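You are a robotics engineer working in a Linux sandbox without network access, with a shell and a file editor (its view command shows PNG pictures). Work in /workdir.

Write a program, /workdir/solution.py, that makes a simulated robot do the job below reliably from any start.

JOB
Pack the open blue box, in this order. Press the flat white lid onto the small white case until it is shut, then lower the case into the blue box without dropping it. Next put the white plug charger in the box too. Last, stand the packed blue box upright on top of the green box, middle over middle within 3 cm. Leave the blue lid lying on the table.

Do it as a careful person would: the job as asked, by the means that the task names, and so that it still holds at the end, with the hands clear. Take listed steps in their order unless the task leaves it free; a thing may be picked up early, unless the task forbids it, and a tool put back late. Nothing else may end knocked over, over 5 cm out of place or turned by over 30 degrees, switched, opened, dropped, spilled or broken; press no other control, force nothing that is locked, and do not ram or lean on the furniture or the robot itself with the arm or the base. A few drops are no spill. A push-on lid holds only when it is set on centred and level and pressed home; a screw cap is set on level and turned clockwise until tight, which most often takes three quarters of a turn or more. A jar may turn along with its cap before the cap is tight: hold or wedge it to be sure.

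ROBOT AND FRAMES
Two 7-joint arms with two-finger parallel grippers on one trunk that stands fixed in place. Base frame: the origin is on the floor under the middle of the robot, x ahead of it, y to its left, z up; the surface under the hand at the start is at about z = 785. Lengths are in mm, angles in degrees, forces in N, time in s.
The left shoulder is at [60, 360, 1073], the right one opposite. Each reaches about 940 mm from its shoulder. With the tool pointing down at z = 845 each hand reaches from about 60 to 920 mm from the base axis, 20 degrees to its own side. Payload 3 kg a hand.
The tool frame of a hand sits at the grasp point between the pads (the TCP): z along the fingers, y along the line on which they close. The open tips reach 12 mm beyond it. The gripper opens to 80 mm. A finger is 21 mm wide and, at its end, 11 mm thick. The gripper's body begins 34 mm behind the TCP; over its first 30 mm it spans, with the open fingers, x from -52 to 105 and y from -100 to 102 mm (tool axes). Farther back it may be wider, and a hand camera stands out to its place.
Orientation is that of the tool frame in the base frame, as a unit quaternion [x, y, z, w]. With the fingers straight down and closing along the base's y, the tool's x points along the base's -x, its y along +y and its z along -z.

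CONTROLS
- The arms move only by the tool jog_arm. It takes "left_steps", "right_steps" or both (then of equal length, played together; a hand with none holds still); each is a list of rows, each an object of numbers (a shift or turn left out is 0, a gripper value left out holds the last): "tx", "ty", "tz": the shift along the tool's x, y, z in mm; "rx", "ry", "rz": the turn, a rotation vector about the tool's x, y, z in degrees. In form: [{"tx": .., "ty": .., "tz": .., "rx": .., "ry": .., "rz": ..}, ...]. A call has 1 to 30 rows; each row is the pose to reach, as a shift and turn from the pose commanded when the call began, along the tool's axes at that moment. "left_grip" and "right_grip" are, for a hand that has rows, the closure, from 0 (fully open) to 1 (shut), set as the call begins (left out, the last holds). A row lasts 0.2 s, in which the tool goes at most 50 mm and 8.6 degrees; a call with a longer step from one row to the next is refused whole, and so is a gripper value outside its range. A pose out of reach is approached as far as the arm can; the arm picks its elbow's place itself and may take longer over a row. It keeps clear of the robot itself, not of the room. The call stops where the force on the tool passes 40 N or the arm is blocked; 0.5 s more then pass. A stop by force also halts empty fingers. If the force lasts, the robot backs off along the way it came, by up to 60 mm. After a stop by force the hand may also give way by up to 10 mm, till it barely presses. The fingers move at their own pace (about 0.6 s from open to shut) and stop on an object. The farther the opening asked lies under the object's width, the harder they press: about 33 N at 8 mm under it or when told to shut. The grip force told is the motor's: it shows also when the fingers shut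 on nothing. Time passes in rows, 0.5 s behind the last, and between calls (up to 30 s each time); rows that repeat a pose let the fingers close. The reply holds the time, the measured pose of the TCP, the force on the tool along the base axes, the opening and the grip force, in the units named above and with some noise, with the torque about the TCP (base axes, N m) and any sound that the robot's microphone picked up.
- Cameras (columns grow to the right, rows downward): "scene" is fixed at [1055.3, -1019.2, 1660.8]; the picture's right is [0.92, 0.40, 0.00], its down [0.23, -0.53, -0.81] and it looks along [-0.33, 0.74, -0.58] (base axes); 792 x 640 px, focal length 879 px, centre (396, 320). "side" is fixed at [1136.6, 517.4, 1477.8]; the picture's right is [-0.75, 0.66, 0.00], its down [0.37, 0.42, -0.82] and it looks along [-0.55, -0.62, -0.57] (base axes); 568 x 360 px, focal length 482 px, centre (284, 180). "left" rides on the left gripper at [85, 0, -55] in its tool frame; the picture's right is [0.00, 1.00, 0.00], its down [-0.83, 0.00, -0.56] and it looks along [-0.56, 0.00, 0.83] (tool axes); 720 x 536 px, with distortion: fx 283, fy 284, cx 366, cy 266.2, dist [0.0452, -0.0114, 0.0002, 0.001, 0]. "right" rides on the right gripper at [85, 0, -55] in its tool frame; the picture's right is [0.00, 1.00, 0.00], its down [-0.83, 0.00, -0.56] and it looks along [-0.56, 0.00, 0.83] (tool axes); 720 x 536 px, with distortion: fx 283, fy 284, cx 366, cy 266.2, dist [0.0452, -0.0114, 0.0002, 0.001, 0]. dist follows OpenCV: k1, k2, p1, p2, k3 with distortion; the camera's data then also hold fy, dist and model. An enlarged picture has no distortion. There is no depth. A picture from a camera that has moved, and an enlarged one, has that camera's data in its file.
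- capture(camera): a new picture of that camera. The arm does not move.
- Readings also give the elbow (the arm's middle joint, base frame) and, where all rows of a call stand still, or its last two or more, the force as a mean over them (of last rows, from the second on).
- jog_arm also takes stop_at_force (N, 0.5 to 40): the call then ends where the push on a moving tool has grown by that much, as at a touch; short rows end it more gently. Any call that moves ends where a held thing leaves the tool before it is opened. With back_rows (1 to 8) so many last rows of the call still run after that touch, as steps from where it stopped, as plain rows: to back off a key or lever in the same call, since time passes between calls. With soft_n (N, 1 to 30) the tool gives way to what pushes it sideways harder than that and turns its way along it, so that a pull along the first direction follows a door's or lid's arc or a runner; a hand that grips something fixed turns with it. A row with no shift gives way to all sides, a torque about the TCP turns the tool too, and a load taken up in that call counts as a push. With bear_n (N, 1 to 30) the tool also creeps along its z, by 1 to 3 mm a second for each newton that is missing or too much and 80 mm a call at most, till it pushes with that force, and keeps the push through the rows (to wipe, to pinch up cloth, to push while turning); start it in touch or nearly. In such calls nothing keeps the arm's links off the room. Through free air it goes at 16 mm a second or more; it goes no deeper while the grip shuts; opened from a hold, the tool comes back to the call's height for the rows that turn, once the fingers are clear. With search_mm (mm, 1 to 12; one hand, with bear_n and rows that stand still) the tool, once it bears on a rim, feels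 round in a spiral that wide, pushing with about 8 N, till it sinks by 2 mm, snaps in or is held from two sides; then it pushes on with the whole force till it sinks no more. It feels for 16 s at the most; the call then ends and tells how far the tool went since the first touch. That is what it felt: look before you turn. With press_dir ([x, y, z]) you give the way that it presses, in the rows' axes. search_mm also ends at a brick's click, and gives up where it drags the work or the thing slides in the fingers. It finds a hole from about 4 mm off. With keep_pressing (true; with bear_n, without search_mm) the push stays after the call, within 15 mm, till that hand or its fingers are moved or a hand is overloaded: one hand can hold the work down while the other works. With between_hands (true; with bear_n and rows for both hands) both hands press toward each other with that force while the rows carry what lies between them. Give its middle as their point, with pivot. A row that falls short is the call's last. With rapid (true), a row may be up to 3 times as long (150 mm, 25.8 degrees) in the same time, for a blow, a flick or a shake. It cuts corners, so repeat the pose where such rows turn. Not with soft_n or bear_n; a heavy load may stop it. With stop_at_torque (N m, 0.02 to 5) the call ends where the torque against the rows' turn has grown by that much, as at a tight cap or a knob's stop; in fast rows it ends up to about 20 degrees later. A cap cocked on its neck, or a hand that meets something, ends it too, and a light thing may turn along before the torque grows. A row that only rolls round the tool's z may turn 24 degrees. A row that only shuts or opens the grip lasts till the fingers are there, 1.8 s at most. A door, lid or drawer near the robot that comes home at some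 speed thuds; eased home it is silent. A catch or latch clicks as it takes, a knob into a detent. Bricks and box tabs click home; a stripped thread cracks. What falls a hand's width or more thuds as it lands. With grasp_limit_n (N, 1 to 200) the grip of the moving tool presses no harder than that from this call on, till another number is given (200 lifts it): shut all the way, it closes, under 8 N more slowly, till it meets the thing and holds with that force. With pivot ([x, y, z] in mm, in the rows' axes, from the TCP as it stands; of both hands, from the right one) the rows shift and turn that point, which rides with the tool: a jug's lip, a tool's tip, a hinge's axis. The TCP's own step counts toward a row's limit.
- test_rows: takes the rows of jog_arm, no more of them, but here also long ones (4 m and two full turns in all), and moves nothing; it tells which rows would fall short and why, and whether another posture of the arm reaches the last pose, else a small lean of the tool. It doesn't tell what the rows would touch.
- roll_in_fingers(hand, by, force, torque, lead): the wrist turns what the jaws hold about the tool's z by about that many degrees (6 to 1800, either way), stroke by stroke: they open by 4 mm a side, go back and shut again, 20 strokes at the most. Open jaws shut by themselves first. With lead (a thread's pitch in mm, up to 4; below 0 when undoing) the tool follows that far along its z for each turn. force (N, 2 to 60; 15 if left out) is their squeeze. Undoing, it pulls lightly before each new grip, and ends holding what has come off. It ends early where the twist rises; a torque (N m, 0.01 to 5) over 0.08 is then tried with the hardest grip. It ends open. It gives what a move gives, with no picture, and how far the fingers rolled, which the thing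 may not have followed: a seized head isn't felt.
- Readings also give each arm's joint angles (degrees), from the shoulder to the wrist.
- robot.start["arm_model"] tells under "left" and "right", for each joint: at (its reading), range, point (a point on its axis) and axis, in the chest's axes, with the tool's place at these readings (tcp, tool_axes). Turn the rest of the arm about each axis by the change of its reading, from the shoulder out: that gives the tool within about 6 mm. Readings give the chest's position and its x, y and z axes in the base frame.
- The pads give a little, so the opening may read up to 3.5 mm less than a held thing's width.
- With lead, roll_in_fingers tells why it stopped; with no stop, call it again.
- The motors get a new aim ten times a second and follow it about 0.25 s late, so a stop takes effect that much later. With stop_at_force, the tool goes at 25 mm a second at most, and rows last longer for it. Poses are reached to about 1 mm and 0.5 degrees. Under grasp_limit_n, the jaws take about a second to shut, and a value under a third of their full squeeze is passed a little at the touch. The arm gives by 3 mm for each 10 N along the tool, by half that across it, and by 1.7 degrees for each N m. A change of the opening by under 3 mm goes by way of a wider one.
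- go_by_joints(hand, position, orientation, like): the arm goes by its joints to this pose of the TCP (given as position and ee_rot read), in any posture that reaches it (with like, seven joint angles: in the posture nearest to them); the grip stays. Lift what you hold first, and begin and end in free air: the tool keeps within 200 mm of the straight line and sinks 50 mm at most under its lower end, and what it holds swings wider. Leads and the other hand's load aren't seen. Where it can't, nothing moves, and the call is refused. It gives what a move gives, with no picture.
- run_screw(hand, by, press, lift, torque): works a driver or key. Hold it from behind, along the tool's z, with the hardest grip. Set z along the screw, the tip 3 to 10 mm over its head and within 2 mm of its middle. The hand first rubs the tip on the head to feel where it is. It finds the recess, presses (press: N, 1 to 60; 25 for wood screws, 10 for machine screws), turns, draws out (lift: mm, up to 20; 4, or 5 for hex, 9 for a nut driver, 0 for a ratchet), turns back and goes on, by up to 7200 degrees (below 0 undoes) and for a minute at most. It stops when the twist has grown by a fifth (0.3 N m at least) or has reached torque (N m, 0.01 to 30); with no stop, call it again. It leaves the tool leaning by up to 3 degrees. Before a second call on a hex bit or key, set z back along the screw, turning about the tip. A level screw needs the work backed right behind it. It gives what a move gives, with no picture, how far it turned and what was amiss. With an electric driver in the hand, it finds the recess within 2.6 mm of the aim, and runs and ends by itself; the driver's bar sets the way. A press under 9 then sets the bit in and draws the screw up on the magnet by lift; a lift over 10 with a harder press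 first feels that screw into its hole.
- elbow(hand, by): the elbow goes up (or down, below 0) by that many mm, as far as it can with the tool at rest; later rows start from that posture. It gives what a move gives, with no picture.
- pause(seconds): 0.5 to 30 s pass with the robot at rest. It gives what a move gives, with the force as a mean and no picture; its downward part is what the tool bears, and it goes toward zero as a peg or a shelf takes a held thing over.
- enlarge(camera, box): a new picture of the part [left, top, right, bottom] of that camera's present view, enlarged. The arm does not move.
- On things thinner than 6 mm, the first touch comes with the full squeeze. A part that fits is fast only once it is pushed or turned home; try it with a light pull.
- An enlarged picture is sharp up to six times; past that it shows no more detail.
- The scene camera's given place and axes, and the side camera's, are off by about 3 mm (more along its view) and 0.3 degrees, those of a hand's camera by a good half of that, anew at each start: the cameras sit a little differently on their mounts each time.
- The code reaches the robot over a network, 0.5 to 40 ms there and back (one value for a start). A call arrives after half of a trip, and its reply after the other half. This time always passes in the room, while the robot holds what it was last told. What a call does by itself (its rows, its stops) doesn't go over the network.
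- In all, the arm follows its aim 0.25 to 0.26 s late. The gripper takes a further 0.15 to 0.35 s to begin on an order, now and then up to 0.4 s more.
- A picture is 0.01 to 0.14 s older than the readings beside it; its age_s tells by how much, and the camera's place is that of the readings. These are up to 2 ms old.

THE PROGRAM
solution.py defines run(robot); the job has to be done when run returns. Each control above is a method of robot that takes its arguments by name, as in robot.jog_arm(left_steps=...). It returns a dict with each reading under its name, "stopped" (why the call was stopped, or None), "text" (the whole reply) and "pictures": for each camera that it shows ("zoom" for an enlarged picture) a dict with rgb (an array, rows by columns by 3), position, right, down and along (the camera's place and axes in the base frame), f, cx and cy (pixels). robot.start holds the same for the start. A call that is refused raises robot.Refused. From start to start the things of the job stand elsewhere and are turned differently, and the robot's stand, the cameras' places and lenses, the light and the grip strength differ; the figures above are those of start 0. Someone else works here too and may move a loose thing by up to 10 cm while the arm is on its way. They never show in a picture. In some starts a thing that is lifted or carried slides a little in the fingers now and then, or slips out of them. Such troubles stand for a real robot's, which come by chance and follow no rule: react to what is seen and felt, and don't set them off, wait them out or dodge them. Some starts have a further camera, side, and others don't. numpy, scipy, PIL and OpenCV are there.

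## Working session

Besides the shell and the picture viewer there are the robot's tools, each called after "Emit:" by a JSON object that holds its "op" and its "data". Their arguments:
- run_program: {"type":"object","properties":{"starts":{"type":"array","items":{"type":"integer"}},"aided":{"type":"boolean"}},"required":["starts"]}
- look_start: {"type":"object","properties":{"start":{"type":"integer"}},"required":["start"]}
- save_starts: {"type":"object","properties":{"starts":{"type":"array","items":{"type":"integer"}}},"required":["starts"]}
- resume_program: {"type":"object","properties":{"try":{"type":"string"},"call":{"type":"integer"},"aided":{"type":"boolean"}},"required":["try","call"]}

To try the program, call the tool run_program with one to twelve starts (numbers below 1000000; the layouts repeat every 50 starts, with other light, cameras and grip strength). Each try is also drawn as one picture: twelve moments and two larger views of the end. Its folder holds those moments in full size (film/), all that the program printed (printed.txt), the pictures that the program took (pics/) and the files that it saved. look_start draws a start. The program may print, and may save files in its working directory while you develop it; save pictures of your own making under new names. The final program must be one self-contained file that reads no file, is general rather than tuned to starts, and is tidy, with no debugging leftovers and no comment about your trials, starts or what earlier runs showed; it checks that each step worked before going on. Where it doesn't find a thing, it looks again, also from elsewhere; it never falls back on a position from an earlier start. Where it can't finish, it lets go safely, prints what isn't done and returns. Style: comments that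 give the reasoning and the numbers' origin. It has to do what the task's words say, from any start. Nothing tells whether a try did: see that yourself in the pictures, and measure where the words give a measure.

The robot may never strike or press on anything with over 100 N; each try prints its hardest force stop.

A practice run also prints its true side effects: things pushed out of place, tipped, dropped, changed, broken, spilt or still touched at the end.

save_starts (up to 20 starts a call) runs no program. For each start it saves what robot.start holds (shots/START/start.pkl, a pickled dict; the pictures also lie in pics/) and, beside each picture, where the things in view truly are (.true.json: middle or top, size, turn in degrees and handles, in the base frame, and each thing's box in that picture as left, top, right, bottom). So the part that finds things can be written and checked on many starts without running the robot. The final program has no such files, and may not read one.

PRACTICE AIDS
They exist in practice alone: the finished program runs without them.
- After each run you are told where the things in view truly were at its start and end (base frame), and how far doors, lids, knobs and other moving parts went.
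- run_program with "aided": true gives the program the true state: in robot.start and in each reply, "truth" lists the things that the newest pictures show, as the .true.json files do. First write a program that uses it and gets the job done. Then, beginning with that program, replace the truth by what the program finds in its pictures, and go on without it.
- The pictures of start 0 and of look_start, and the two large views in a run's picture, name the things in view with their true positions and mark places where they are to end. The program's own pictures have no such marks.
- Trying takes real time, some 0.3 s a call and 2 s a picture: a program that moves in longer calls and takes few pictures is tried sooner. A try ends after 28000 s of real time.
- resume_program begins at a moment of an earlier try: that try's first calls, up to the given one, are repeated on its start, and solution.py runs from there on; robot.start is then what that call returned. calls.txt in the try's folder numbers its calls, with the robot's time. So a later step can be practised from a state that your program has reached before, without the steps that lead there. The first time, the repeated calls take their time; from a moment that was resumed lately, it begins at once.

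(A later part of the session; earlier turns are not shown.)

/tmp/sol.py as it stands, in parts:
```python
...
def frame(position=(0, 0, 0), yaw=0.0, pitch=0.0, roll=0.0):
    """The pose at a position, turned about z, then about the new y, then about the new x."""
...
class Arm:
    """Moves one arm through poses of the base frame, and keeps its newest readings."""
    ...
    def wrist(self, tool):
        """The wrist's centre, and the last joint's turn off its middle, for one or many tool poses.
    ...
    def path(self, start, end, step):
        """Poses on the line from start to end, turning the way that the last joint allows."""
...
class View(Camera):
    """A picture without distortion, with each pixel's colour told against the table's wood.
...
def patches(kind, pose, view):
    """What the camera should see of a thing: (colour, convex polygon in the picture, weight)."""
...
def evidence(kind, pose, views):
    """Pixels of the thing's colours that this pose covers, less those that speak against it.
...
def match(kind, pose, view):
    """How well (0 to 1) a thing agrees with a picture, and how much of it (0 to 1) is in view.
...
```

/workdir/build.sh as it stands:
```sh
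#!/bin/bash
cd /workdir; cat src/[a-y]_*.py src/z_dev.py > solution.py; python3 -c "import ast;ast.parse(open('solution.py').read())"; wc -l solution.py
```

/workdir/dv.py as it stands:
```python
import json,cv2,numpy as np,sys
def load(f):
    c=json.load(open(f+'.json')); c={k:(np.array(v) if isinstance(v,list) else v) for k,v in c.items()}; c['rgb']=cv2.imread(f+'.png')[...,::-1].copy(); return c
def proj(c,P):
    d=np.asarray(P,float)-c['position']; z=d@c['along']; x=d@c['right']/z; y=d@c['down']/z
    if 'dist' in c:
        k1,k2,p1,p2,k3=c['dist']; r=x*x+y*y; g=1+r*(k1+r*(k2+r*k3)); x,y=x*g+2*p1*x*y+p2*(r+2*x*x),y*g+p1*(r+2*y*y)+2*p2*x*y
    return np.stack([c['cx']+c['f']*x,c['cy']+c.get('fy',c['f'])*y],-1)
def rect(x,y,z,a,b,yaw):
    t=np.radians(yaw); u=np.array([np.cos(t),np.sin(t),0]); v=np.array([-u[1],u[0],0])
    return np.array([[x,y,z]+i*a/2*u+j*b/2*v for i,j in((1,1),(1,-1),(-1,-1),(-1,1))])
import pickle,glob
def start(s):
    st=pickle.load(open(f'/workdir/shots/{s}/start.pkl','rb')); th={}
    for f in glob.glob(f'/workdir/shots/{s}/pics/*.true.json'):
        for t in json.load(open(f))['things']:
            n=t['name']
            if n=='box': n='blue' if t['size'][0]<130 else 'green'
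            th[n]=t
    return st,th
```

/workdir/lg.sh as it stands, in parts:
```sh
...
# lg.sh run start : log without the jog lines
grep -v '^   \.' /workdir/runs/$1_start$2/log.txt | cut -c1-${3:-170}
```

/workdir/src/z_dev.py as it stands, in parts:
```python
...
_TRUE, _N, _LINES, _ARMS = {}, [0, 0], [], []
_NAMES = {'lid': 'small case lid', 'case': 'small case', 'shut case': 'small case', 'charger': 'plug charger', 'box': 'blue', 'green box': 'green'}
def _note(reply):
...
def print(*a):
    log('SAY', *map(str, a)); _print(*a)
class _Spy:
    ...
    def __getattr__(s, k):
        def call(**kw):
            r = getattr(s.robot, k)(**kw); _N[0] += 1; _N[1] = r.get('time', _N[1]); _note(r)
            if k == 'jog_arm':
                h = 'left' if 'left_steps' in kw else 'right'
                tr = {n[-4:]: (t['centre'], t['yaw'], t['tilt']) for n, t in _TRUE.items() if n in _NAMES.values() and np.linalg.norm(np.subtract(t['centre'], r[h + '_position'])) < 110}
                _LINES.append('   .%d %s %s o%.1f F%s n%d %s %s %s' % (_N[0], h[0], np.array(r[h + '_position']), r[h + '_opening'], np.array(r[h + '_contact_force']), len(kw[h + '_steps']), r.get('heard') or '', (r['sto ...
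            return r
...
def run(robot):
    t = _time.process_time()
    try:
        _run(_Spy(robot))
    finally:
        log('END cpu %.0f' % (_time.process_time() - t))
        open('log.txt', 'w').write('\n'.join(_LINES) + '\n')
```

View /tmp/a.png

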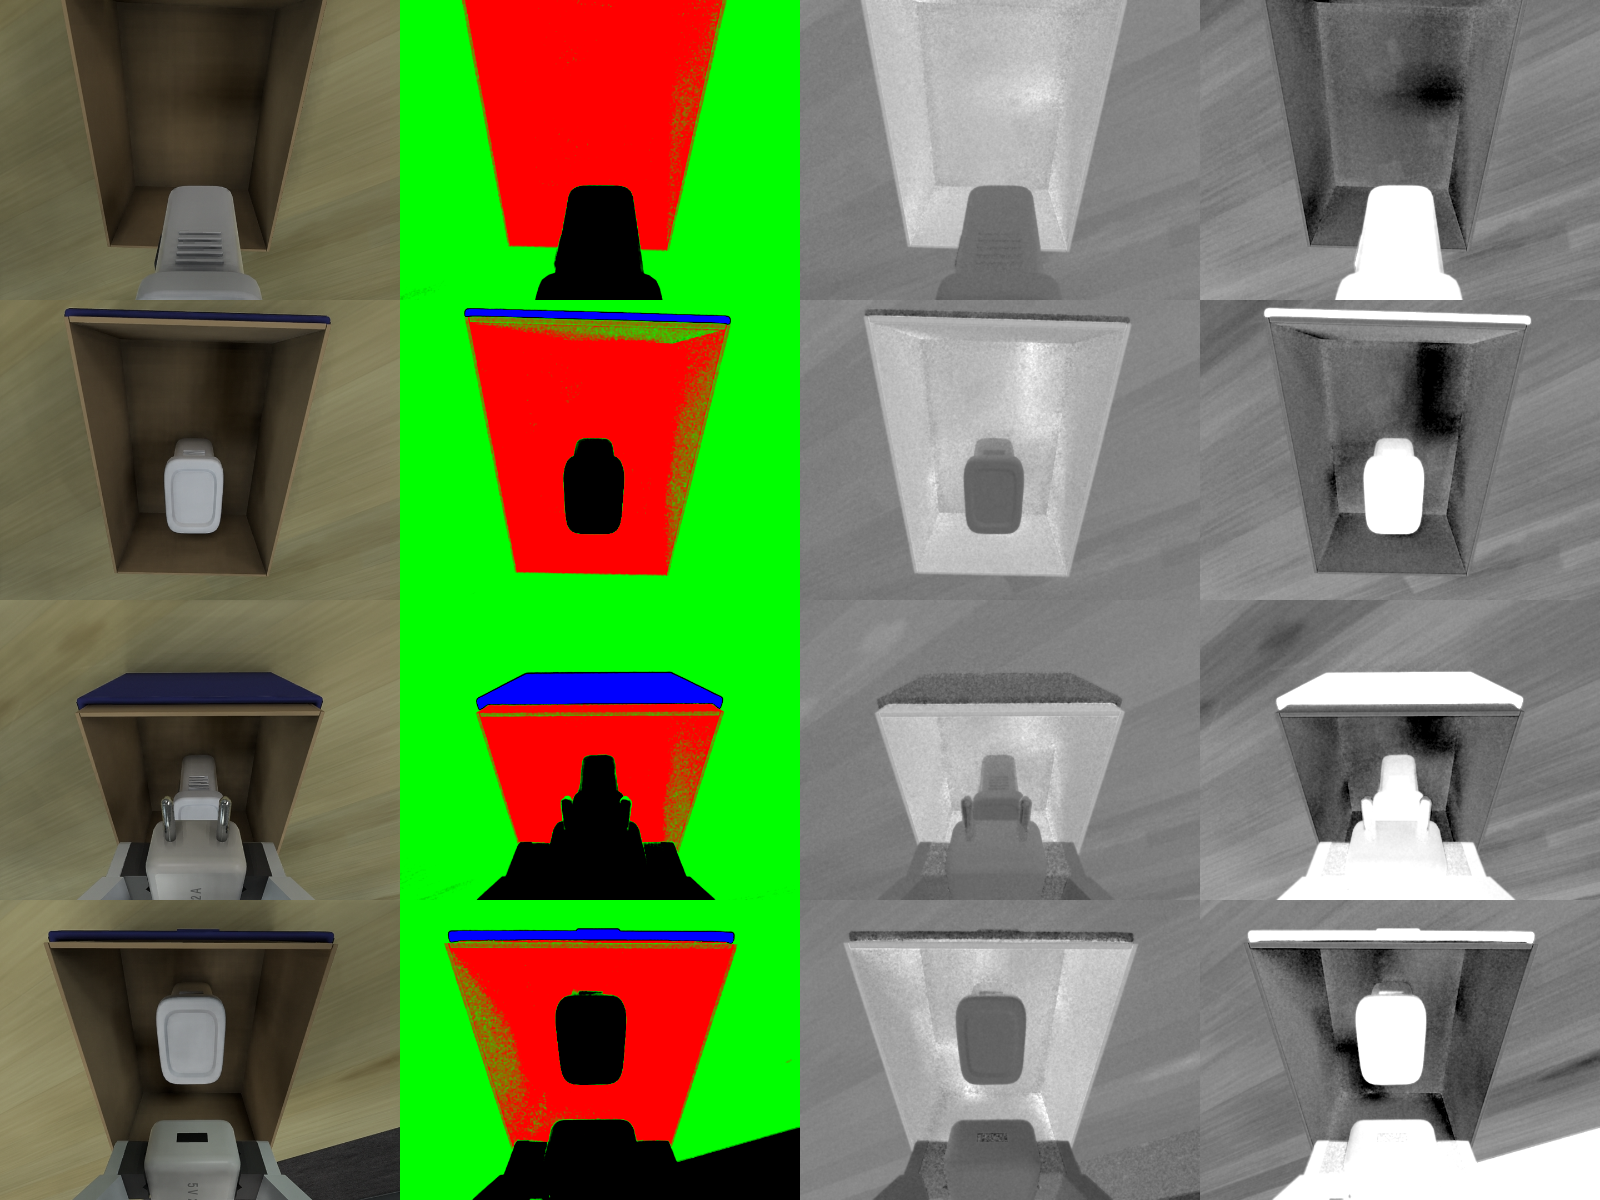

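```bash
cd /workdir; cat > /tmp/v.py <<'E'
import sys; sys.path[:0]=['/tmp','/workdir']
from sol import *; import dv
P='runs/016_start14/pics/'
w=View(dv.load(P+'091_right')).wood
out=[]
for n,g in (('124',(756.9,-111.4,-26.2)),('132',(757.9,-111.4,-27.8)),('157',(742.7,-102.9,-27)),('191',(731.3,-99.1,-24))):
    p=dv.load(P+n+'_zoom'); v=View(p,w); im=p['rgb'][...,::-1].copy()
    for pose,c in ((frame((g[0],g[1],785),g[2]),(0,0,255)),(frame((737,-103,785),-28),(0,255,0))):
        for col,cor,wt in patches('box',pose,v): cv2.polylines(im,[np.int32(cor)],True,c,1)
        print(n,evidence('box',pose,[v]),match('box',pose,v))
    print(v.eye, v.f, v.size)
    out.append(cv2.resize(im,(640,480)))
cv2.imwrite('/tmp/a.png',np.vstack([np.hstack(out[:2]),np.hstack(out[2:])]))
E
python3 /tmp/v.py; grep -n "^10[0-9] \|\.10[0-9] \|\.9[89] " runs/016_start14/log.txt | cut -c1-250
```

```text
124 69990.73258020684 (np.float64(0.9808012691890323), np.float64(0.6756169875516213))
124 68573.67973923958 (np.float64(0.962392507973351), np.float64(0.8970701409728387))
[ 788.9 -131.1 1040.1] 502.3 [720 540]
132 51211.60874273405 (np.float64(0.8288484908203071), np.float64(0.732134599315514))
132 56960.52417202911 (np.float64(0.8228647767981536), np.float64(0.9070902339903412))
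[ 792.8 -127.8 1030.3] 467.6 [720 540]
157 41485.493514837086 (np.float64(0.9747751651788155), np.float64(0.7472658985301829))
157 34565.02327611419 (np.float64(0.8003422977271204), np.float64(0.6854943411193454))
[ 832.3 -149.6  985.6] 387.6 [720 540]
191 45919.3740553971 (np.float64(0.8253972161460162), np.float64(0.7641493461432383))
191 38095.92290671175 (np.float64(0.7877064353720341), np.float64(0.7199327409470273))
[667.2 -64.2 984.7] 382.0 [720 540]
58:57 112s measure case left (618.2 128.4 785.0 y-240.1 t0) True 0.99 0.75 TRUE(617 127 785 y120 t0)
99:   .98 r [620.8 120.7 861. ] o40.6 F[-0.7 -0.3 -0.1] n5   {'case': ([617.0, 126.0, 821.0], 120.0, 0), ' lid': ([618.0, 126.0, 855.0], 120.0, 0)}
101:   .99 r [620.3 122.2 984.5] o40.6 F[-0.4  1.  -0.7] n5   {'case': ([617.0, 127.0, 944.0], 120.0, 0), ' lid': ([617.0, 127.0, 979.0], 120.0, 0)}
102:   .100 r [712.  -96.1 985.3] o40.6 F[-0.6  0.1  0.1] n10   {'case': ([707.0, -94.0, 945.0], 155.0, 1), ' lid': ([707.0, -93.0, 980.0], 155.0, 1)}
103:101 176s in hand shut case right (711.5 -95.4 908.9 y-205.1 t1) True 1.00 [-0.9 -0.4  1.4] 0.85 TRUE(707 -94 909 y155 t1)
104:102 176s measure box right (756.9 -111.4 785.0 y-26.2 t0) True  4.50 TRUE(737 -103 785 y152 t0)
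105:   .103 r [726.  -98.4 984.4] o40.6 F[ 0.2 -0.7  0.2] n1   {'case': ([720.0, -95.0, 944.0], 153.0, 1), ' lid': ([721.0, -96.0, 979.0], 153.0, 1)}
106:   .104 r [726.1 -97.7 865. ] o40.6 F[-1.   0.3  1.1] n20  stopped in row 17 (right hand): F; cmd on the row's line, as far along as the tool got {'case': ([720.0, -95.0, 825.0], 153.0, 1), 'blue': ([737.0, -103.0, 833.0], 62.0, 0), ' lid': ([721
107:104 184s lowered shut case (726.1 -97.7 865.0 y-206.6 t1) [-0.4  0.1 -0.4] True TRUE(720 -95 789 y153 t1)
108:   .105 r [725.9 -96.8 865.2] o50.5 F[ 0.1  0.3 -0.7] n5   {'case': ([720.0, -94.0, 824.0], 153.0, 0), 'blue': ([737.0, -103.0, 833.0], 62.0, 0), ' lid': ([720.0, -94.0, 859.0], 153.0, 0)}
109:   .106 r [725.5 -98.2 924.1] o50.5 F[-0.4 -0.6  0.5] n2   {'case': ([720.0, -94.0, 824.0], 153.0, 0), 'blue': ([737.0, -103.0, 833.0], 62.0, 0), ' lid': ([720.0, -94.0, 859.0], 153.0, 0)}
110:   .107 r [716.5 -91.5 976.2] o50.5 F[ 0.8  0.3 -1. ] n2   {}
111:108 188s measure box right (757.9 -111.4 785.0 y-27.8 t0) True  4.50 TRUE(737 -103 785 y152 t0)
112:109 188s in box shut case (730.0 -97.5 789.0 y-27.7 t0) TRUE(720 -94 789 y153 t0)
120:120 199s identified charger (829.6 -366.9 785.0 y-267.8 t0) (831.6 -366.2 785.0 y-84.9 t0) 0.99 TRUE(832 -361 785 y-85 t0)
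154:155 255s measure charger right (489.3 -235.7 785.0 y-30.0 t0) True 0.99 5.06 TRUE(494 -240 785 y-30 t0)
161:161 264s in hand charger right (742.9 -103.7 911.4 y-27.1 t0) True 0.99 [0.4 0.7 0.1] 0.22 TRUE(749 -108 911 y-27 t1)
212:217 339s measure charger right (500.2 -239.9 785.0 y-30.2 t0) True 0.99 5.02 TRUE(506 -244 785 y-30 t0)
234:238 370s measure charger right (500.6 -239.1 785.0 y-30.0 t0) True 0.98 4.58 TRUE(507 -244 785 y-30 t0)
241:248 382s measure charger right (501.3 -238.9 785.0 y-29.9 t0) True 0.99 4.79 TRUE(507 -244 785 y-30 t0)
263:269 411s measure charger right (499.4 -240.2 785.0 y-30.2 t0) True 0.99 4.23 TRUE(505 -244 785 y-30 t0)
270:279 423s measure charger right (499.2 -239.2 785.0 y-30.0 t0) True 0.98 4.13 TRUE(505 -244 785 y-30 t0)
292:300 452s measure charger right (499.6 -238.9 785.0 y-30.0 t0) True 0.99 4.28 TRUE(505 -244 785 y-30 t0)
299:310 464s measure charger right (499.6 -239.5 785.0 y-30.1 t0) True 0.99 4.82 TRUE(505 -244 785 y-30 t0)
328:341 507s measure charger right (500.1 -240.5 785.0 y-30.2 t0) True 0.99 4.54 TRUE(506 -244 785 y-30 t0)
```

View /tmp/a.png

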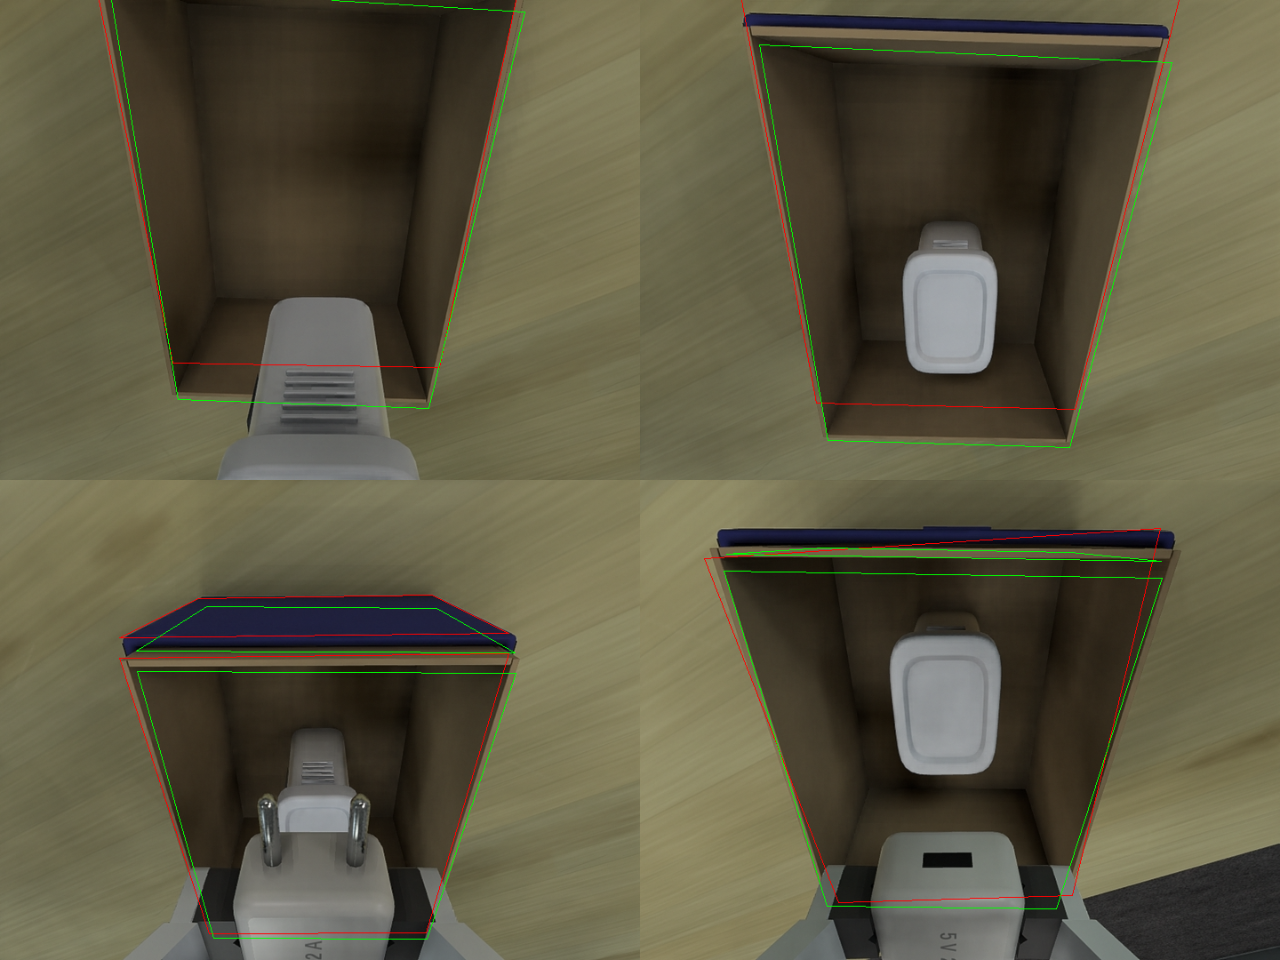

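```bash
cd /workdir; python3 - <<'E'
s=open('src/z_dev.py').read()
s=s.replace("                _LINES.append('   .%d","                _JOINTS.append(dict(n=_N[0], h=h, q=r[h + '_joint angles'], e=r[h + '_elbow'], p=r[h + '_position'], r=r[h + '_ee_rot'], s=r['stopped']))\n                _LINES.append('   .%d")
s=s.replace("_NAMES = {","_JOINTS = []\n_NAMES = {",1)
s=s.replace("        open('log.txt'","        import pickle; pickle.dump(_JOINTS, open('joints.pkl', 'wb'))\n        open('log.txt'")
open('src/z_dev.py','w').write(s)
E
./build.sh; python3 - <<'E'
import dv,numpy as np
st,th=dv.start(14)
print(st.keys())
for h in ('left','right'):
    m=st['arm_model'][h]
    print(h,{k:v for k,v in m.items() if k!='joints'})
    for j in m['joints']: print(j)
E
```

```text
1356 solution.py
dict_keys(['stopped', 'text', 'time', 'left_position', 'left_ee_rot', 'left_contact_force', 'left_torque', 'left_opening', 'left_gripper_force', 'left_joint angles', 'left_elbow', 'right_position', 'right_ee_rot', 'right_contact_force', 'right_torque', 'right_opening', 'right_gripper_force', 'right_joint angles', 'right_elbow', 'chest position', 'chest axes', 'pictures', 'arm_model'])
left {'at': [18.1, -6.72, 4.94, 122.18, 0.63, 64.53, 22.73], 'range': [[-164.0, 164.0], [-99.0, 99.0], [-164.0, 164.0], [6.0, 174.0], [-164.0, 164.0], [-33.0, 179.0], [-209.0, 119.0]], 'point': [[60.0, 360.0, 0.0], [60.0, 360.0, 0.0], [24.8, 371.5, 313.8], [100.2, 339.4, 323.5], [452.3, 190.9, 232.8], [452.3, 190.9, 232.8], [533.5, 156.9, 125.8]], 'axis': [[0.0, 0.0, -1.0], [0.3107, 0.9505, 0.0], [0.1113, -0.0364, -0.9931], [0.3907, 0.9204, 0.0101], [-0.8327, 0.3488, 0.4301], [0.3864, 0.9223, 0.0001], [0.0, -0.0002, 1.0]], 'slides': [False, False, False, False, False, False, False], 'tcp': [533.5, 156.9, 25.8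], 'tool_axes': [[-1.0, 0.0, 0.0], [0.0, 1.0, 0.0002], [0.0, 0.0002, -1.0]]}Traceback (most recent call last):
  File "<stdin>", line 7, in <module>
KeyError: 'joints'
```

Emit:
{"op": "run_program", "data": {"starts": [14,0], "aided": true}}

```text
start 14: the program ran to its end; ended at 263 s after 173 calls; force stops 0; side effects: none; picture: runs/017_start14/film.png
truly, at the start (base frame, mm): small case middle [900.0, -8.0, 820.0], turned 98.0 degrees; box middle [716.0, -94.0, 833.0], turned 66.0 degrees; plug charger middle [782.0, -345.0, 797.0], turned -83.0 degrees; box middle [410.0, 122.0, 824.0], turned -125.0 degrees; stop button middle [844.0, 308.0, 884.0], slid to 0.0 (shut 0.0, open 6.0); box lid middle [370.0, -465.0, 798.0], turned 90.0 degrees
truly, at the end (base frame, mm): small case middle [900.0, -8.0, 820.0], turned 98.0 degrees; box middle [740.0, -95.0, 833.0], turned 67.0 degrees; plug charger middle [782.0, -345.0, 797.0], turned -83.0 degrees; box middle [410.0, 122.0, 824.0], turned -125.0 degrees; box lid middle [370.0, -465.0, 798.0], turned 90.0 degrees; curled paper middle [630.0, -539.0, 803.0]
truly, parts that move: stop button slides from 0 (shut) to 6 (open) mm: 0 at the start, 0 to 0 on the way, 0 at the end; right table drawer slides from 0 (shut) to 340 (open) mm: 0 at the start, 0 to 0 on the way, 0 at the end
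Setback: the fingers met something on their way to the case
Setback: the fingers met something on their way to the case
Setback: the fingers met something on their way to the case
Setback: the fingers met something on their way to the case
Setback: the fingers met something on their way to the case
Setback: the fingers met something on their way to the case
Setback: the fingers met something on their way to the case
Setback: the fingers met something on their way to the case
Setback: the fingers met something on their way to the case
Setback: the fingers met something on their way to the case
Setback: the fingers met something on their way to the case
Setback: the fingers met something on their way to the case
Not done: press the lid onto the case; lower the case into the blue box; put the charger in the blue box; stand the blue box on the green box

start 0: the program ran to its end; ended at 245 s after 152 calls; force stops 0; side effects: none; picture: runs/017_start0/film.png
truly, at the start (base frame, mm): small case middle [873.0, -48.0, 820.0], turned -126.0 degrees; box middle [751.0, -238.0, 833.0], turned 97.0 degrees; plug charger middle [884.0, -295.0, 797.0], turned 103.0 degrees; box middle [562.0, 169.0, 824.0], turned -145.0 degrees; curled paper middle [630.0, -489.0, 803.0]; box lid middle [370.0, -472.0, 798.0], turned 90.0 degrees; stop button middle [844.0, 358.0, 884.0], slid to 0.0 (shut 0.0, open 6.0)
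truly, at the end (base frame, mm): small case middle [590.0, 190.0, 903.0], turned -147.0 degrees; box middle [561.0, 168.0, 912.0], turned 124.0 degrees; plug charger middle [540.0, 151.0, 880.0], turned 34.0 degrees; box middle [562.0, 169.0, 824.0], turned -145.0 degrees; box lid middle [370.0, -472.0, 798.0], turned 90.0 degrees; small case lid middle [590.0, 190.0, 938.0], turned 33.0 degrees; curled paper middle [630.0, -489.0, 803.0]
truly, parts that move: stop button slides from 0 (shut) to 6 (open) mm: 0 at the start, 0 to 0 on the way, 0 at the end; right table drawer slides from 0 (shut) to 340 (open) mm: 0 at the start, 0 to 0 on the way, 0 at the end; middle table drawer slides from 0 (shut) to 340 (open) mm: 0 at the start, 0 to 0 on the way, 0 at the end
Setback: the lid does not show in the hand
Setback: the fingers met something on their way to the lid
Done.
```

```bash
cd /workdir; cat > fk.py <<'E'
import numpy as np, pickle, dv
from scipy.spatial.transform import Rotation as R
def fk(m,q):
    """points and axes of joints in base frame"""
    T=np.eye(4); P=[];A=[]
    for a0,a,p,ax in zip(m['at'],q,m['point'],m['axis']):
        p=np.array(p);ax=np.array(ax)
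        P.append(T[:3,:3]@p+T[:3,3]+(0,0,1073)); A.append(T[:3,:3]@ax)
        r=R.from_rotvec(ax*np.radians(a-a0)).as_matrix(); M=np.eye(4); M[:3,:3]=r; M[:3,3]=p-r@p; T=T@M
    return np.array(P),np.array(A),T[:3,:3]@m['tcp']+T[:3,3]+(0,0,1073)
E
cat > /tmp/v.py <<'E'
import sys; sys.path[:0]=['/tmp','/workdir']
from sol import *; import dv,pickle; from fk import fk
np.set_printoptions(precision=2,suppress=True,linewidth=200)
for s in (14,0):
    st,th=dv.start(s)
    class Rb: start=st
    arms={h:Arm(Rb,h) for h in ('left','right')}
    J=pickle.load(open(f'runs/017_start{s}/joints.pkl','rb'))
    for j in J[:45 if s else 100]:
        if j['p'][2]>920: continue
        a=arms[j['h']]; P,A,t=fk(st['arm_model'][j['h']],j['q'])
        T=frame(j['p']); T[:3,:3]=Rotation.from_quat(j['r']).as_matrix()
        w=a.wrist(T)[0]; d=P[4]-a.shoulder; d/=np.linalg.norm(d); e=P[3]-a.shoulder; e-=d*(e@d); up=np.array([0,0,1])-d*d[2]; up/=np.linalg.norm(up)
        sw=np.degrees(np.arctan2(e@np.cross(up,d)*a.side,e@up))
        print(j['n'],j['h'][0],np.array(j['p']).round(),'lean %.0f'%np.degrees(np.arccos(-T[2,2])),'W',P[4].round(),'dW',(P[4]-w).round(),'str %.0f'%np.linalg.norm(P[4]-a.shoulder),'sw %.0f'%sw,'ax6',A[5],'q5 %.0f'%j['q'][4],(j['s'] or '')[30:70])
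E
python3 /tmp/v.py
```

```text
7 r [892. -14. 914.] lean 45 W [ 706.  -89. 1015.] dW [ 10. -16.   8.] str 703 sw -3 ax6 [-0.54  0.69 -0.48] q5 -30 
9 r [895.  -7. 894.] lean 45 W [709. -89. 991.] dW [ 10. -17.   7.] str 708 sw -1 ax6 [-0.55  0.72 -0.44] q5 -29 
10 r [894.  -3. 888.] lean 46 W [708. -88. 981.] dW [ 10. -17.   8.] str 709 sw -2 ax6 [-0.55  0.7  -0.46] q5 -29  the arm was blocked (forearm on somethi
20 r [894.  -7. 914.] lean 45 W [ 718.  -99. 1021.] dW [ 20. -28.  16.] str 710 sw 32 ax6 [-0.62  0.57 -0.53] q5 -70 
22 r [894.  -7. 914.] lean 45 W [ 718.  -99. 1021.] dW [ 20. -27.  16.] str 710 sw 32 ax6 [-0.62  0.57 -0.53] q5 -70 
23 r [898. -15. 913.] lean 45 W [ 722. -109. 1018.] dW [ 20. -29.  16.] str 710 sw 33 ax6 [-0.62  0.59 -0.53] q5 -70 
25 r [899. -16. 894.] lean 45 W [ 722. -108.  999.] dW [ 19. -27.  16.] str 712 sw 32 ax6 [-0.62  0.58 -0.53] q5 -70 
26 r [904. -16. 894.] lean 47 W [ 724. -108.  993.] dW [ 18. -26.  15.] str 715 sw 32 ax6 [-0.6   0.6  -0.53] q5 -69  the arm was blocked (forearm on somethi
37 r [899. -16. 913.] lean 45 W [ 721. -105. 1018.] dW [ 19. -26.  15.] str 711 sw 30 ax6 [-0.61  0.59 -0.52] q5 -67 
39 r [898. -16. 894.] lean 45 W [ 721. -108.  998.] dW [ 19. -27.  15.] str 711 sw 30 ax6 [-0.62  0.58 -0.53] q5 -68 
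40 r [902. -16. 894.] lean 46 W [ 723. -110.  994.] dW [ 19. -27.  16.] str 713 sw 29 ax6 [-0.61  0.58 -0.54] q5 -67  the arm was blocked (forearm on somethi
51 r [899. -17. 913.] lean 45 W [ 722. -106. 1017.] dW [ 19. -26.  15.] str 711 sw 28 ax6 [-0.61  0.59 -0.53] q5 -65 
53 r [899. -16. 893.] lean 45 W [ 722. -107.  998.] dW [ 19. -27.  15.] str 712 sw 29 ax6 [-0.61  0.6  -0.51] q5 -65 
54 r [901. -16. 891.] lean 46 W [ 722. -109.  992.] dW [ 19. -26.  15.] str 713 sw 27 ax6 [-0.61  0.59 -0.53] q5 -65  the arm was blocked (forearm on somethi
65 r [899. -16. 914.] lean 45 W [ 721. -107. 1018.] dW [ 19. -27.  15.] str 710 sw 26 ax6 [-0.61  0.6  -0.52] q5 -62 
67 r [899. -17. 893.] lean 45 W [ 721. -108.  998.] dW [ 19. -27.  15.] str 712 sw 25 ax6 [-0.61  0.6  -0.52] q5 -62 
68 r [901. -17. 892.] lean 47 W [ 722. -109.  991.] dW [ 18. -26.  16.] str 713 sw 24 ax6 [-0.6   0.59 -0.54] q5 -62  the arm was blocked (forearm on somethi
7 r [873. -51. 914.] lean 40 W [ 715. -153. 1037.] dW [-1.  6.  3.] str 688 sw 22 ax6 [-0.17  0.85  0.49] q5 9 
9 r [870. -50. 895.] lean 40 W [ 712. -152. 1019.] dW [-1.  5.  3.] str 687 sw 23 ax6 [-0.15  0.85  0.5 ] q5 9 
10 r [869. -50. 853.] lean 40 W [ 710. -149.  977.] dW [-1.  5.  3.] str 690 sw 24 ax6 [-0.13  0.85  0.51] q5 9 
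11 r [869. -50. 853.] lean 40 W [ 710. -149.  977.] dW [-1.  5.  3.] str 690 sw 24 ax6 [-0.13  0.85  0.51] q5 9 
14 r [701.   0. 879.] lean 40 W [ 551. -110. 1006.] dW [-4. 13.  9.] str 555 sw 26 ax6 [-0.16  0.83  0.54] q5 13 
15 r [700.   1. 853.] lean 40 W [ 551. -110.  981.] dW [-3. 12.  8.] str 559 sw 27 ax6 [-0.14  0.83  0.54] q5 12 : the force on the tool changed by as mu
16 r [700.   1. 853.] lean 40 W [ 551. -110.  981.] dW [-3. 12.  8.] str 559 sw 27 ax6 [-0.14  0.83  0.54] q5 12 
17 r [700.  -2. 910.] lean 40 W [ 552. -115. 1037.] dW [-4. 13.  8.] str 551 sw 24 ax6 [-0.18  0.83  0.53] q5 13 
22 l [865.  79. 912.] lean 30 W [ 694.  116. 1054.] dW [1. 1. 1.] str 680 sw -11 ax6 [0.37 0.9  0.22] q5 -2 
23 l [866.  80. 861.] lean 30 W [ 694.  118. 1001.] dW [ 1.  1. -0.] str 682 sw -11 ax6 [0.39 0.89 0.22] q5 -2 
25 l [867.  77. 838.] lean 30 W [696. 117. 979.] dW [0. 2. 0.] str 687 sw -12 ax6 [0.39 0.89 0.23] q5 -2 
26 l [867.  79. 801.] lean 30 W [696. 119. 942.] dW [1. 1. 1.] str 693 sw -12 ax6 [0.4  0.88 0.24] q5 -2 
27 l [867.  79. 801.] lean 30 W [695. 119. 941.] dW [0. 1. 0.] str 692 sw -12 ax6 [0.4  0.88 0.24] q5 -2 
28 l [864.  78. 900.] lean 30 W [ 692.  116. 1040.] dW [1. 3. 1.] str 679 sw -11 ax6 [0.38 0.9  0.23] q5 -3 
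37 l [461. -80. 902.] lean 30 W [ 358.   67. 1038.] dW [ 8.  7. -1.] str 420 sw 9 ax6 [ 0.78  0.62 -0.09] q5 -8 
38 l [461. -80. 827.] lean 30 W [358.  66. 962.] dW [ 9.  8. -2.] str 432 sw 8 ax6 [ 0.77  0.63 -0.09] q5 -8 
39 l [461. -81. 801.] lean 30 W [357.  65. 938.] dW [ 9.  9. -2.] str 440 sw 8 ax6 [ 0.76  0.64 -0.1 ] q5 -8  the force on the tool changed by as muc
40 l [461. -81. 801.] lean 30 W [357.  65. 938.] dW [ 9.  9. -2.] str 440 sw 8 ax6 [ 0.76  0.64 -0.1 ] q5 -8 
41 l [461. -80. 860.] lean 30 W [358.  66. 997.] dW [ 9.  8. -1.] str 426 sw 8 ax6 [ 0.78  0.62 -0.08] q5 -9 
43 l [460. -82. 910.] lean 30 W [ 357.   66. 1046.] dW [ 8.  7. -1.] str 419 sw 9 ax6 [ 0.78  0.62 -0.08] q5 -8 
50 l [457. -80. 908.] lean 0 W [ 428.    2. 1115.] dW [29. 17.  0.] str 515 sw 25 ax6 [ 0.94  0.34 -0.  ] q5 -34 
51 l [459. -82. 858.] lean 0 W [ 434.    3. 1064.] dW [33. 20. -1.] str 518 sw 26 ax6 [ 0.95  0.3  -0.  ] q5 -38 
53 l [459. -82. 838.] lean 0 W [ 435.    2. 1045.] dW [34. 19. -0.] str 519 sw 27 ax6 [ 0.96  0.28 -0.  ] q5 -40 
54 l [460. -83. 797.] lean 0 W [ 440.    1. 1004.] dW [38. 20.  0.] str 527 sw 27 ax6 [ 0.97  0.24 -0.  ] q5 -44 the force on the tool changed by as much
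55 l [463. -86. 907.] lean 0 W [ 431.   -3. 1114.] dW [28. 17. -0.] str 521 sw 24 ax6 [0.93 0.36 0.  ] q5 -33 
63 l [460. -82. 903.] lean 0 W [ 430.   -1. 1111.] dW [29. 18.  0.] str 519 sw 25 ax6 [ 0.94  0.35 -0.  ] q5 -33 
64 l [461. -82. 907.] lean 0 W [ 428.    1. 1114.] dW [28. 17.  0.] str 516 sw 24 ax6 [0.94 0.34 0.01] q5 -33 
65 l [462. -82. 857.] lean 0 W [ 434.    2. 1064.] dW [33. 18.  1.] str 518 sw 25 ax6 [0.95 0.3  0.01] q5 -38 
67 l [460. -83. 837.] lean 0 W [ 437.    2. 1044.] dW [35. 19.  0.] str 521 sw 27 ax6 [ 0.96  0.27 -0.  ] q5 -41 
68 l [462. -81. 799.] lean 0 W [ 440.    5. 1005.] dW [38. 20. -0.] str 525 sw 27 ax6 [ 0.97  0.24 -0.  ] q5 -44 
69 l [462. -81. 799.] lean 0 W [ 440.    4. 1006.] dW [39. 20.  1.] str 525 sw 27 ax6 [0.97 0.24 0.  ] q5 -45 
70 l [460. -82. 896.] lean 0 W [ 430.    1. 1102.] dW [29. 18. -0.] str 516 sw 24 ax6 [0.94 0.34 0.  ] q5 -34 
74 l [700.   5. 879.] lean 0 W [ 638.   67. 1086.] dW [15. 20. -0.] str 648 sw 28 ax6 [0.71 0.71 0.  ] q5 -33 
75 l [700.   4. 866.] lean 0 W [ 638.   65. 1073.] dW [15. 19.  0.] str 649 sw 28 ax6 [0.71 0.7  0.  ] q5 -33  the force on the tool changed by as muc
76 l [702.   4. 864.] lean 0 W [ 640.   66. 1072.] dW [15. 20.  0.] str 650 sw 28 ax6 [0.71 0.71 0.  ] q5 -33  the force on the tool changed by as muc
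77 l [699.   4. 864.] lean 0 W [ 637.   67. 1071.] dW [15. 20. -1.] str 647 sw 28 ax6 [0.71 0.7  0.  ] q5 -33 
78 l [699.   4. 863.] lean 0 W [ 637.   67. 1070.] dW [15. 20. -1.] str 647 sw 28 ax6 [0.71 0.7  0.  ] q5 -33 
82 r [700.   9. 917.] lean 0 W [ 641.  -54. 1124.] dW [ 16. -20.   0.] str 658 sw 32 ax6 [-0.72  0.69  0.  ] q5 -35 
83 r [699.   2. 919.] lean 0 W [ 638.  -62. 1126.] dW [ 16. -20.   0.] str 652 sw 31 ax6 [-0.72  0.69 -0.  ] q5 -35 
85 r [696.   1. 901.] lean 0 W [ 635.  -64. 1107.] dW [ 17. -21.  -0.] str 648 sw 31 ax6 [-0.73  0.68 -0.  ] q5 -36 
86 r [696.  -0. 862.] lean 0 W [ 637.  -65. 1068.] dW [ 17. -22.   0.] str 648 sw 31 ax6 [-0.74  0.68 -0.  ] q5 -37 
87 r [697.   0. 862.] lean 0 W [ 637.  -64. 1068.] dW [ 17. -21.   0.] str 648 sw 31 ax6 [-0.74  0.68 -0.  ] q5 -37 
94 r [ 782. -233.  866.] lean 1 W [ 699. -270. 1072.] dW [  6. -21.   0.] str 645 sw 23 ax6 [-0.41  0.91 -0.  ] q5 -28 : the force on the tool changed by as mu
95 r [ 781. -232.  866.] lean 1 W [ 699. -269. 1072.] dW [  6. -21.   1.] str 645 sw 23 ax6 [-0.41  0.91 -0.  ] q5 -28 
102 r [ 872. -321.  874.] lean 22 W [ 765. -403. 1055.] dW [  1. -12.  -5.] str 706 sw 47 ax6 [-0.11  0.93  0.36] q5 -27 
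104 r [ 871. -319.  854.] lean 22 W [ 763. -400. 1034.] dW [  0. -13.  -5.] str 706 sw 46 ax6 [-0.1   0.93  0.36] q5 -28 
105 r [ 871. -320.  815.] lean 22 W [ 764. -398.  995.] dW [  0. -12.  -5.] str 709 sw 46 ax6 [-0.08  0.93  0.36] q5 -28 
106 r [ 872. -320.  815.] lean 22 W [ 764. -398.  996.] dW [  0. -11.  -5.] str 709 sw 46 ax6 [-0.08  0.93  0.36] q5 -28 
109 r [640. -40. 839.] lean 22 W [ 539. -157. 1002.] dW [ 37. -38.   4.] str 525 sw 16 ax6 [-0.86  0.48 -0.19] q5 -48 
110 r [642. -38. 815.] lean 22 W [ 543. -156.  980.] dW [ 39. -38.   5.] str 533 sw 15 ax6 [-0.87  0.45 -0.2 ] q5 -50  the force on the tool changed by as muc
111 r [641. -38. 815.] lean 22 W [ 542. -157.  978.] dW [ 39. -38.   4.] str 532 sw 15 ax6 [-0.87  0.45 -0.19] q5 -50 
112 r [642. -40. 874.] lean 22 W [ 535. -155. 1036.] dW [ 31. -35.   3.] str 519 sw 17 ax6 [-0.83  0.54 -0.16] q5 -43 
114 r [641. -40. 874.] lean 22 W [ 535. -154. 1036.] dW [ 31. -34.   3.] str 519 sw 17 ax6 [-0.83  0.54 -0.16] q5 -43 
115 r [642. -40. 916.] lean 22 W [ 530. -151. 1077.] dW [ 26. -30.   2.] str 515 sw 17 ax6 [-0.79  0.6  -0.14] q5 -38 
116 r [650. -27. 917.] lean 0 W [ 587.  -90. 1123.] dW [ 16. -20.   0.] str 595 sw 23 ax6 [-0.72  0.69 -0.01] q5 -28 
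117 r [649. -25. 864.] lean 0 W [ 589.  -90. 1072.] dW [ 18. -22.   1.] str 594 sw 23 ax6 [-0.74  0.67 -0.01] q5 -31 
119 r [649. -24. 844.] lean 0 W [ 591.  -89. 1051.] dW [ 18. -22.   0.] str 596 sw 24 ax6 [-0.74  0.67  0.  ] q5 -32 
120 r [650. -26. 802.] lean 0 W [ 593.  -93. 1009.] dW [ 19. -24.  -0.] str 600 sw 25 ax6 [-0.76  0.65  0.  ] q5 -35 
121 r [650. -26. 802.] lean 0 W [ 593.  -93. 1009.] dW [ 19. -23.  -0.] str 600 sw 25 ax6 [-0.76  0.65  0.  ] q5 -35 
127 r [ 711. -244.  864.] lean 1 W [ 629. -280. 1069.] dW [  6. -20.  -0.] str 574 sw 16 ax6 [-0.4   0.92 -0.  ] q5 -22 
128 r [ 711. -244.  863.] lean 1 W [ 628. -279. 1070.] dW [  6. -19.   0.] str 574 sw 16 ax6 [-0.4   0.92 -0.  ] q5 -22 
136 r [ 757. -291.  902.] lean 0 W [ 674. -317. 1110.] dW [  4. -17.  -0.] str 616 sw 17 ax6 [-0.3   0.96  0.  ] q5 -21 
137 r [ 758. -294.  863.] lean 0 W [ 675. -321. 1071.] dW [  4. -18.   0.] str 616 sw 17 ax6 [-0.3   0.95  0.  ] q5 -22 
138 r [ 758. -294.  864.] lean 0 W [ 675. -321. 1071.] dW [  4. -19.  -0.] str 616 sw 17 ax6 [-0.3   0.95 -0.  ] q5 -22 
```

```bash
cd /workdir; cat > /tmp/v.py <<'E'
import sys; sys.path[:0]=['/tmp','/workdir']
from sol import *; import dv,pickle; from fk import fk
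np.set_printoptions(precision=2,suppress=True,linewidth=200)
for s in (14,0):
    st,th=dv.start(s)
    class Rb: start=st
    arms={h:Arm(Rb,h) for h in ('left','right')}
    J=pickle.load(open(f'runs/017_start{s}/joints.pkl','rb')); last=None
    for j in J[:25 if s else 100]:
        if j['p'][2]>920: continue
        a=arms[j['h']]; P,A,t=fk(st['arm_model'][j['h']],j['q'])
        T=frame(j['p']); T[:3,:3]=Rotation.from_quat(j['r']).as_matrix()
        if T[2,2]<-0.97: continue
        w=a.wrist(T)[0]; ax=np.cross(T[:3,2],w-a.shoulder); ax/=np.linalg.norm(ax); ax*=np.sign(ax@A[5]); sg=-a.side
        if last is not None and np.abs(last-A[5]).max()<0.04: continue
        last=A[5]
        f=lambda c,x,s,r: (c+sg*s*x-(0,0,r*np.sqrt(1-x[2]**2)))
        print(j['n'],j['h'][0],'lean %.0f'%np.degrees(np.arccos(-T[2,2])),'ax true',A[5],'est',ax,'inner err',(f(P[4],A[5],130,52)-f(w,ax,130,52)).round(),'outer err',(f(P[4],A[5],-82,45)-f(w,ax,-82,45)).round(), 'forearm dir',A[4])
E
python3 /tmp/v.py; cat t_plan.py
```

```text
7 r lean 45 ax true [-0.54  0.69 -0.48] est [-0.42  0.84 -0.34] inner err [ -7. -36.  -7.] outer err [20. -3. 23.] forearm dir [ 0.82  0.32 -0.47]
9 r lean 45 ax true [-0.55  0.72 -0.44] est [-0.43  0.85 -0.3 ] inner err [ -6. -35.  -8.] outer err [20. -5. 21.] forearm dir [ 0.82  0.34 -0.47]
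20 r lean 45 ax true [-0.62  0.57 -0.53] est [-0.42  0.86 -0.29] inner err [ -7. -65. -10.] outer err [36. -4. 41.] forearm dir [ 0.78  0.51 -0.36]
7 r lean 40 ax true [-0.17  0.85  0.49] est [-0.23  0.85  0.46] inner err [7. 6. 8.] outer err [-7.  6.  1.] forearm dir [ 0.77  0.43 -0.47]
10 r lean 40 ax true [-0.13  0.85  0.51] est [-0.2   0.85  0.48] inner err [9. 5. 8.] outer err [-7.  6.  1.] forearm dir [ 0.73  0.43 -0.54]
17 r lean 40 ax true [-0.18  0.83  0.53] est [-0.34  0.82  0.46] inner err [16. 14. 19.] outer err [-17.  13.   4.] forearm dir [ 0.42  0.55 -0.72]
22 l lean 30 ax true [0.37 0.9  0.22] est [0.36 0.91 0.21] inner err [-1.  2. -0.] outer err [2. 1. 2.] forearm dir [-0.83  0.22  0.51]
37 l lean 30 ax true [ 0.78  0.62 -0.09] est [ 0.7   0.7  -0.14] inner err [-2. 17. -9.] outer err [14.  1.  3.] forearm dir [-0.22  0.4   0.89]
102 r lean 22 ax true [-0.11  0.93  0.36] est [0.05 0.93 0.37] inner err [-20. -12.  -7.] outer err [ 13. -13.  -3.] forearm dir [ 0.93  0.22 -0.28]
109 r lean 22 ax true [-0.86  0.48 -0.19] est [-0.47  0.88  0.03] inner err [-13. -90. -23.] outer err [68. -5. 23.] forearm dir [ 0.41  0.4  -0.82]
112 r lean 22 ax true [-0.83  0.54 -0.16] est [-0.47  0.88  0.04] inner err [-15. -79. -22.] outer err [60. -7. 20.] forearm dir [ 0.44  0.43 -0.79]
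115 r lean 22 ax true [-0.79  0.6  -0.14] est [-0.47  0.88  0.04] inner err [-15. -67. -20.] outer err [52. -7. 16.] forearm dir [ 0.48  0.47 -0.74]
import sys,time,pickle,os
exec(''.join(open('src/'+f).read() for f in ('a_geom.py','b_arm.py','c_view.py','d_find.py','e_plan.py')))
from dv import start
cv2.setNumThreads(1)
np.set_printoptions(precision=0,suppress=True,linewidth=170)
def tpose(t,kind):
    x,y,_=t['centre']; yaw=t.get('yaw',0)
    if kind=='charger': x-=9*np.cos(np.radians(yaw)); y-=9*np.sin(np.radians(yaw))
    if kind in('box','box lid'): yaw+=90
    if kind=='button box': x-=14*np.cos(np.radians(yaw)); y-=14*np.sin(np.radians(yaw))
    return frame((x,y,TABLE),yaw)
NAMES={'lid':'small case lid','case':'small case','charger':'plug charger','box':'blue','green box':'green','box lid':'box lid','button':'stop button','button box':'stop button box'}
def layout(s):
    f=f'/tmp/lay{s}.pkl'
    st,th=start(s)
    if os.path.exists(f): return st,pickle.load(open(f,'rb'))
    T={k:tpose(th[n],k) for k,n in NAMES.items() if n in th}
    V=[View(p) for p in st['pictures'].values()]
    for k in ('lid','button'):
        if k not in T: T[k]=candidates(k,V)[0]
    b=fit('button box',T['button'],V,True)
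    if 'button box' in T: d=inv(T['button box'])@b; print('   button box error',d[:3,3],wrap(heading(d[:,0]),180).round(),(inv(T['button box'])@T['button'])[:3,3])
    else: T['button box']=b
    pickle.dump(T,open(f,'wb')); return st,T
class R: pass
def say(m):
    if not m: return 'NONE'
    g=m.grasp.tool; return '%s%.0f/%.0f/%.0f%s'%(m.arm.hand[0],m.cost,np.degrees(np.arccos(min(1,-g[2,2]))),m.grasp.width,('s' if abs(g[:3,3]@g[:3,1])>5 and m.name!='box' else '')+('r' if abs(g[2,1])>.1 else ''))
if __name__=='__main__':
  seed=int(sys.argv[3]) if len(sys.argv)>3 else 0
  for s in range(int(sys.argv[1]),int(sys.argv[2])):
    st,T=layout(s); r=R(); r.start=st; arms=[Arm(r,h) for h in('left','right')]; t0=time.time(); line=''
    V=[View(p) for p in st['pictures'].values()]
    if seed:
        rng=np.random.default_rng(seed*100+s)
        for k in rng.choice(['lid','case','charger','box'],2,replace=False):
            for _ in range(50):
                a=rng.uniform(0,6.3); d=rng.uniform(40,100); p=moved(T[k],d*np.cos(a),d*np.sin(a),0,rng.uniform(-25,25) if k=='lid' else rng.uniform(0,360))
                if p[0,3]<890 and clearance(apply(p,foot_points(k)),without(T,k))>25 and min(np.hypot(*(a.shoulder[:2]-p[:2,3])) for a in arms)<880: T[k]=p; break
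    for v in V:   # offline: the places that things have left count as bare
        w=v.share('wood')
        for k,p in layout(s)[1].items():
            if k in('lid','case','charger','box'): v.fill(w,apply(p,KINDS[k].outline*1.1),1)
    for name in ('lid','shut case','charger','box'):
        line+=' | '
        for i in range(5):
            m=job_move(name,T,arms)
            if m: break
            h=helping_move(name,T,arms,V)
            if not h: break
            g=h.place@inv(h.grasp.tool); line+='[%s %s d%.0f] '%(h.name.upper(),say(h),apart(g,T[h.name])); T=shifted(T,h.name,g)
        line+=say(m)+('' if m else ' !!!%d'%difficulty(name,T,arms))
        if name=='lid': T.pop('lid'); T['shut case']=T.pop('case')
        elif name=='shut case': T[name]=m.place@inv(m.grasp.tool) if m else T['box']@frame((35,0,4))
        elif name=='charger': T.pop(name)
    print(s,'%.0fs'%(time.time()-t0),line,flush=True)
```

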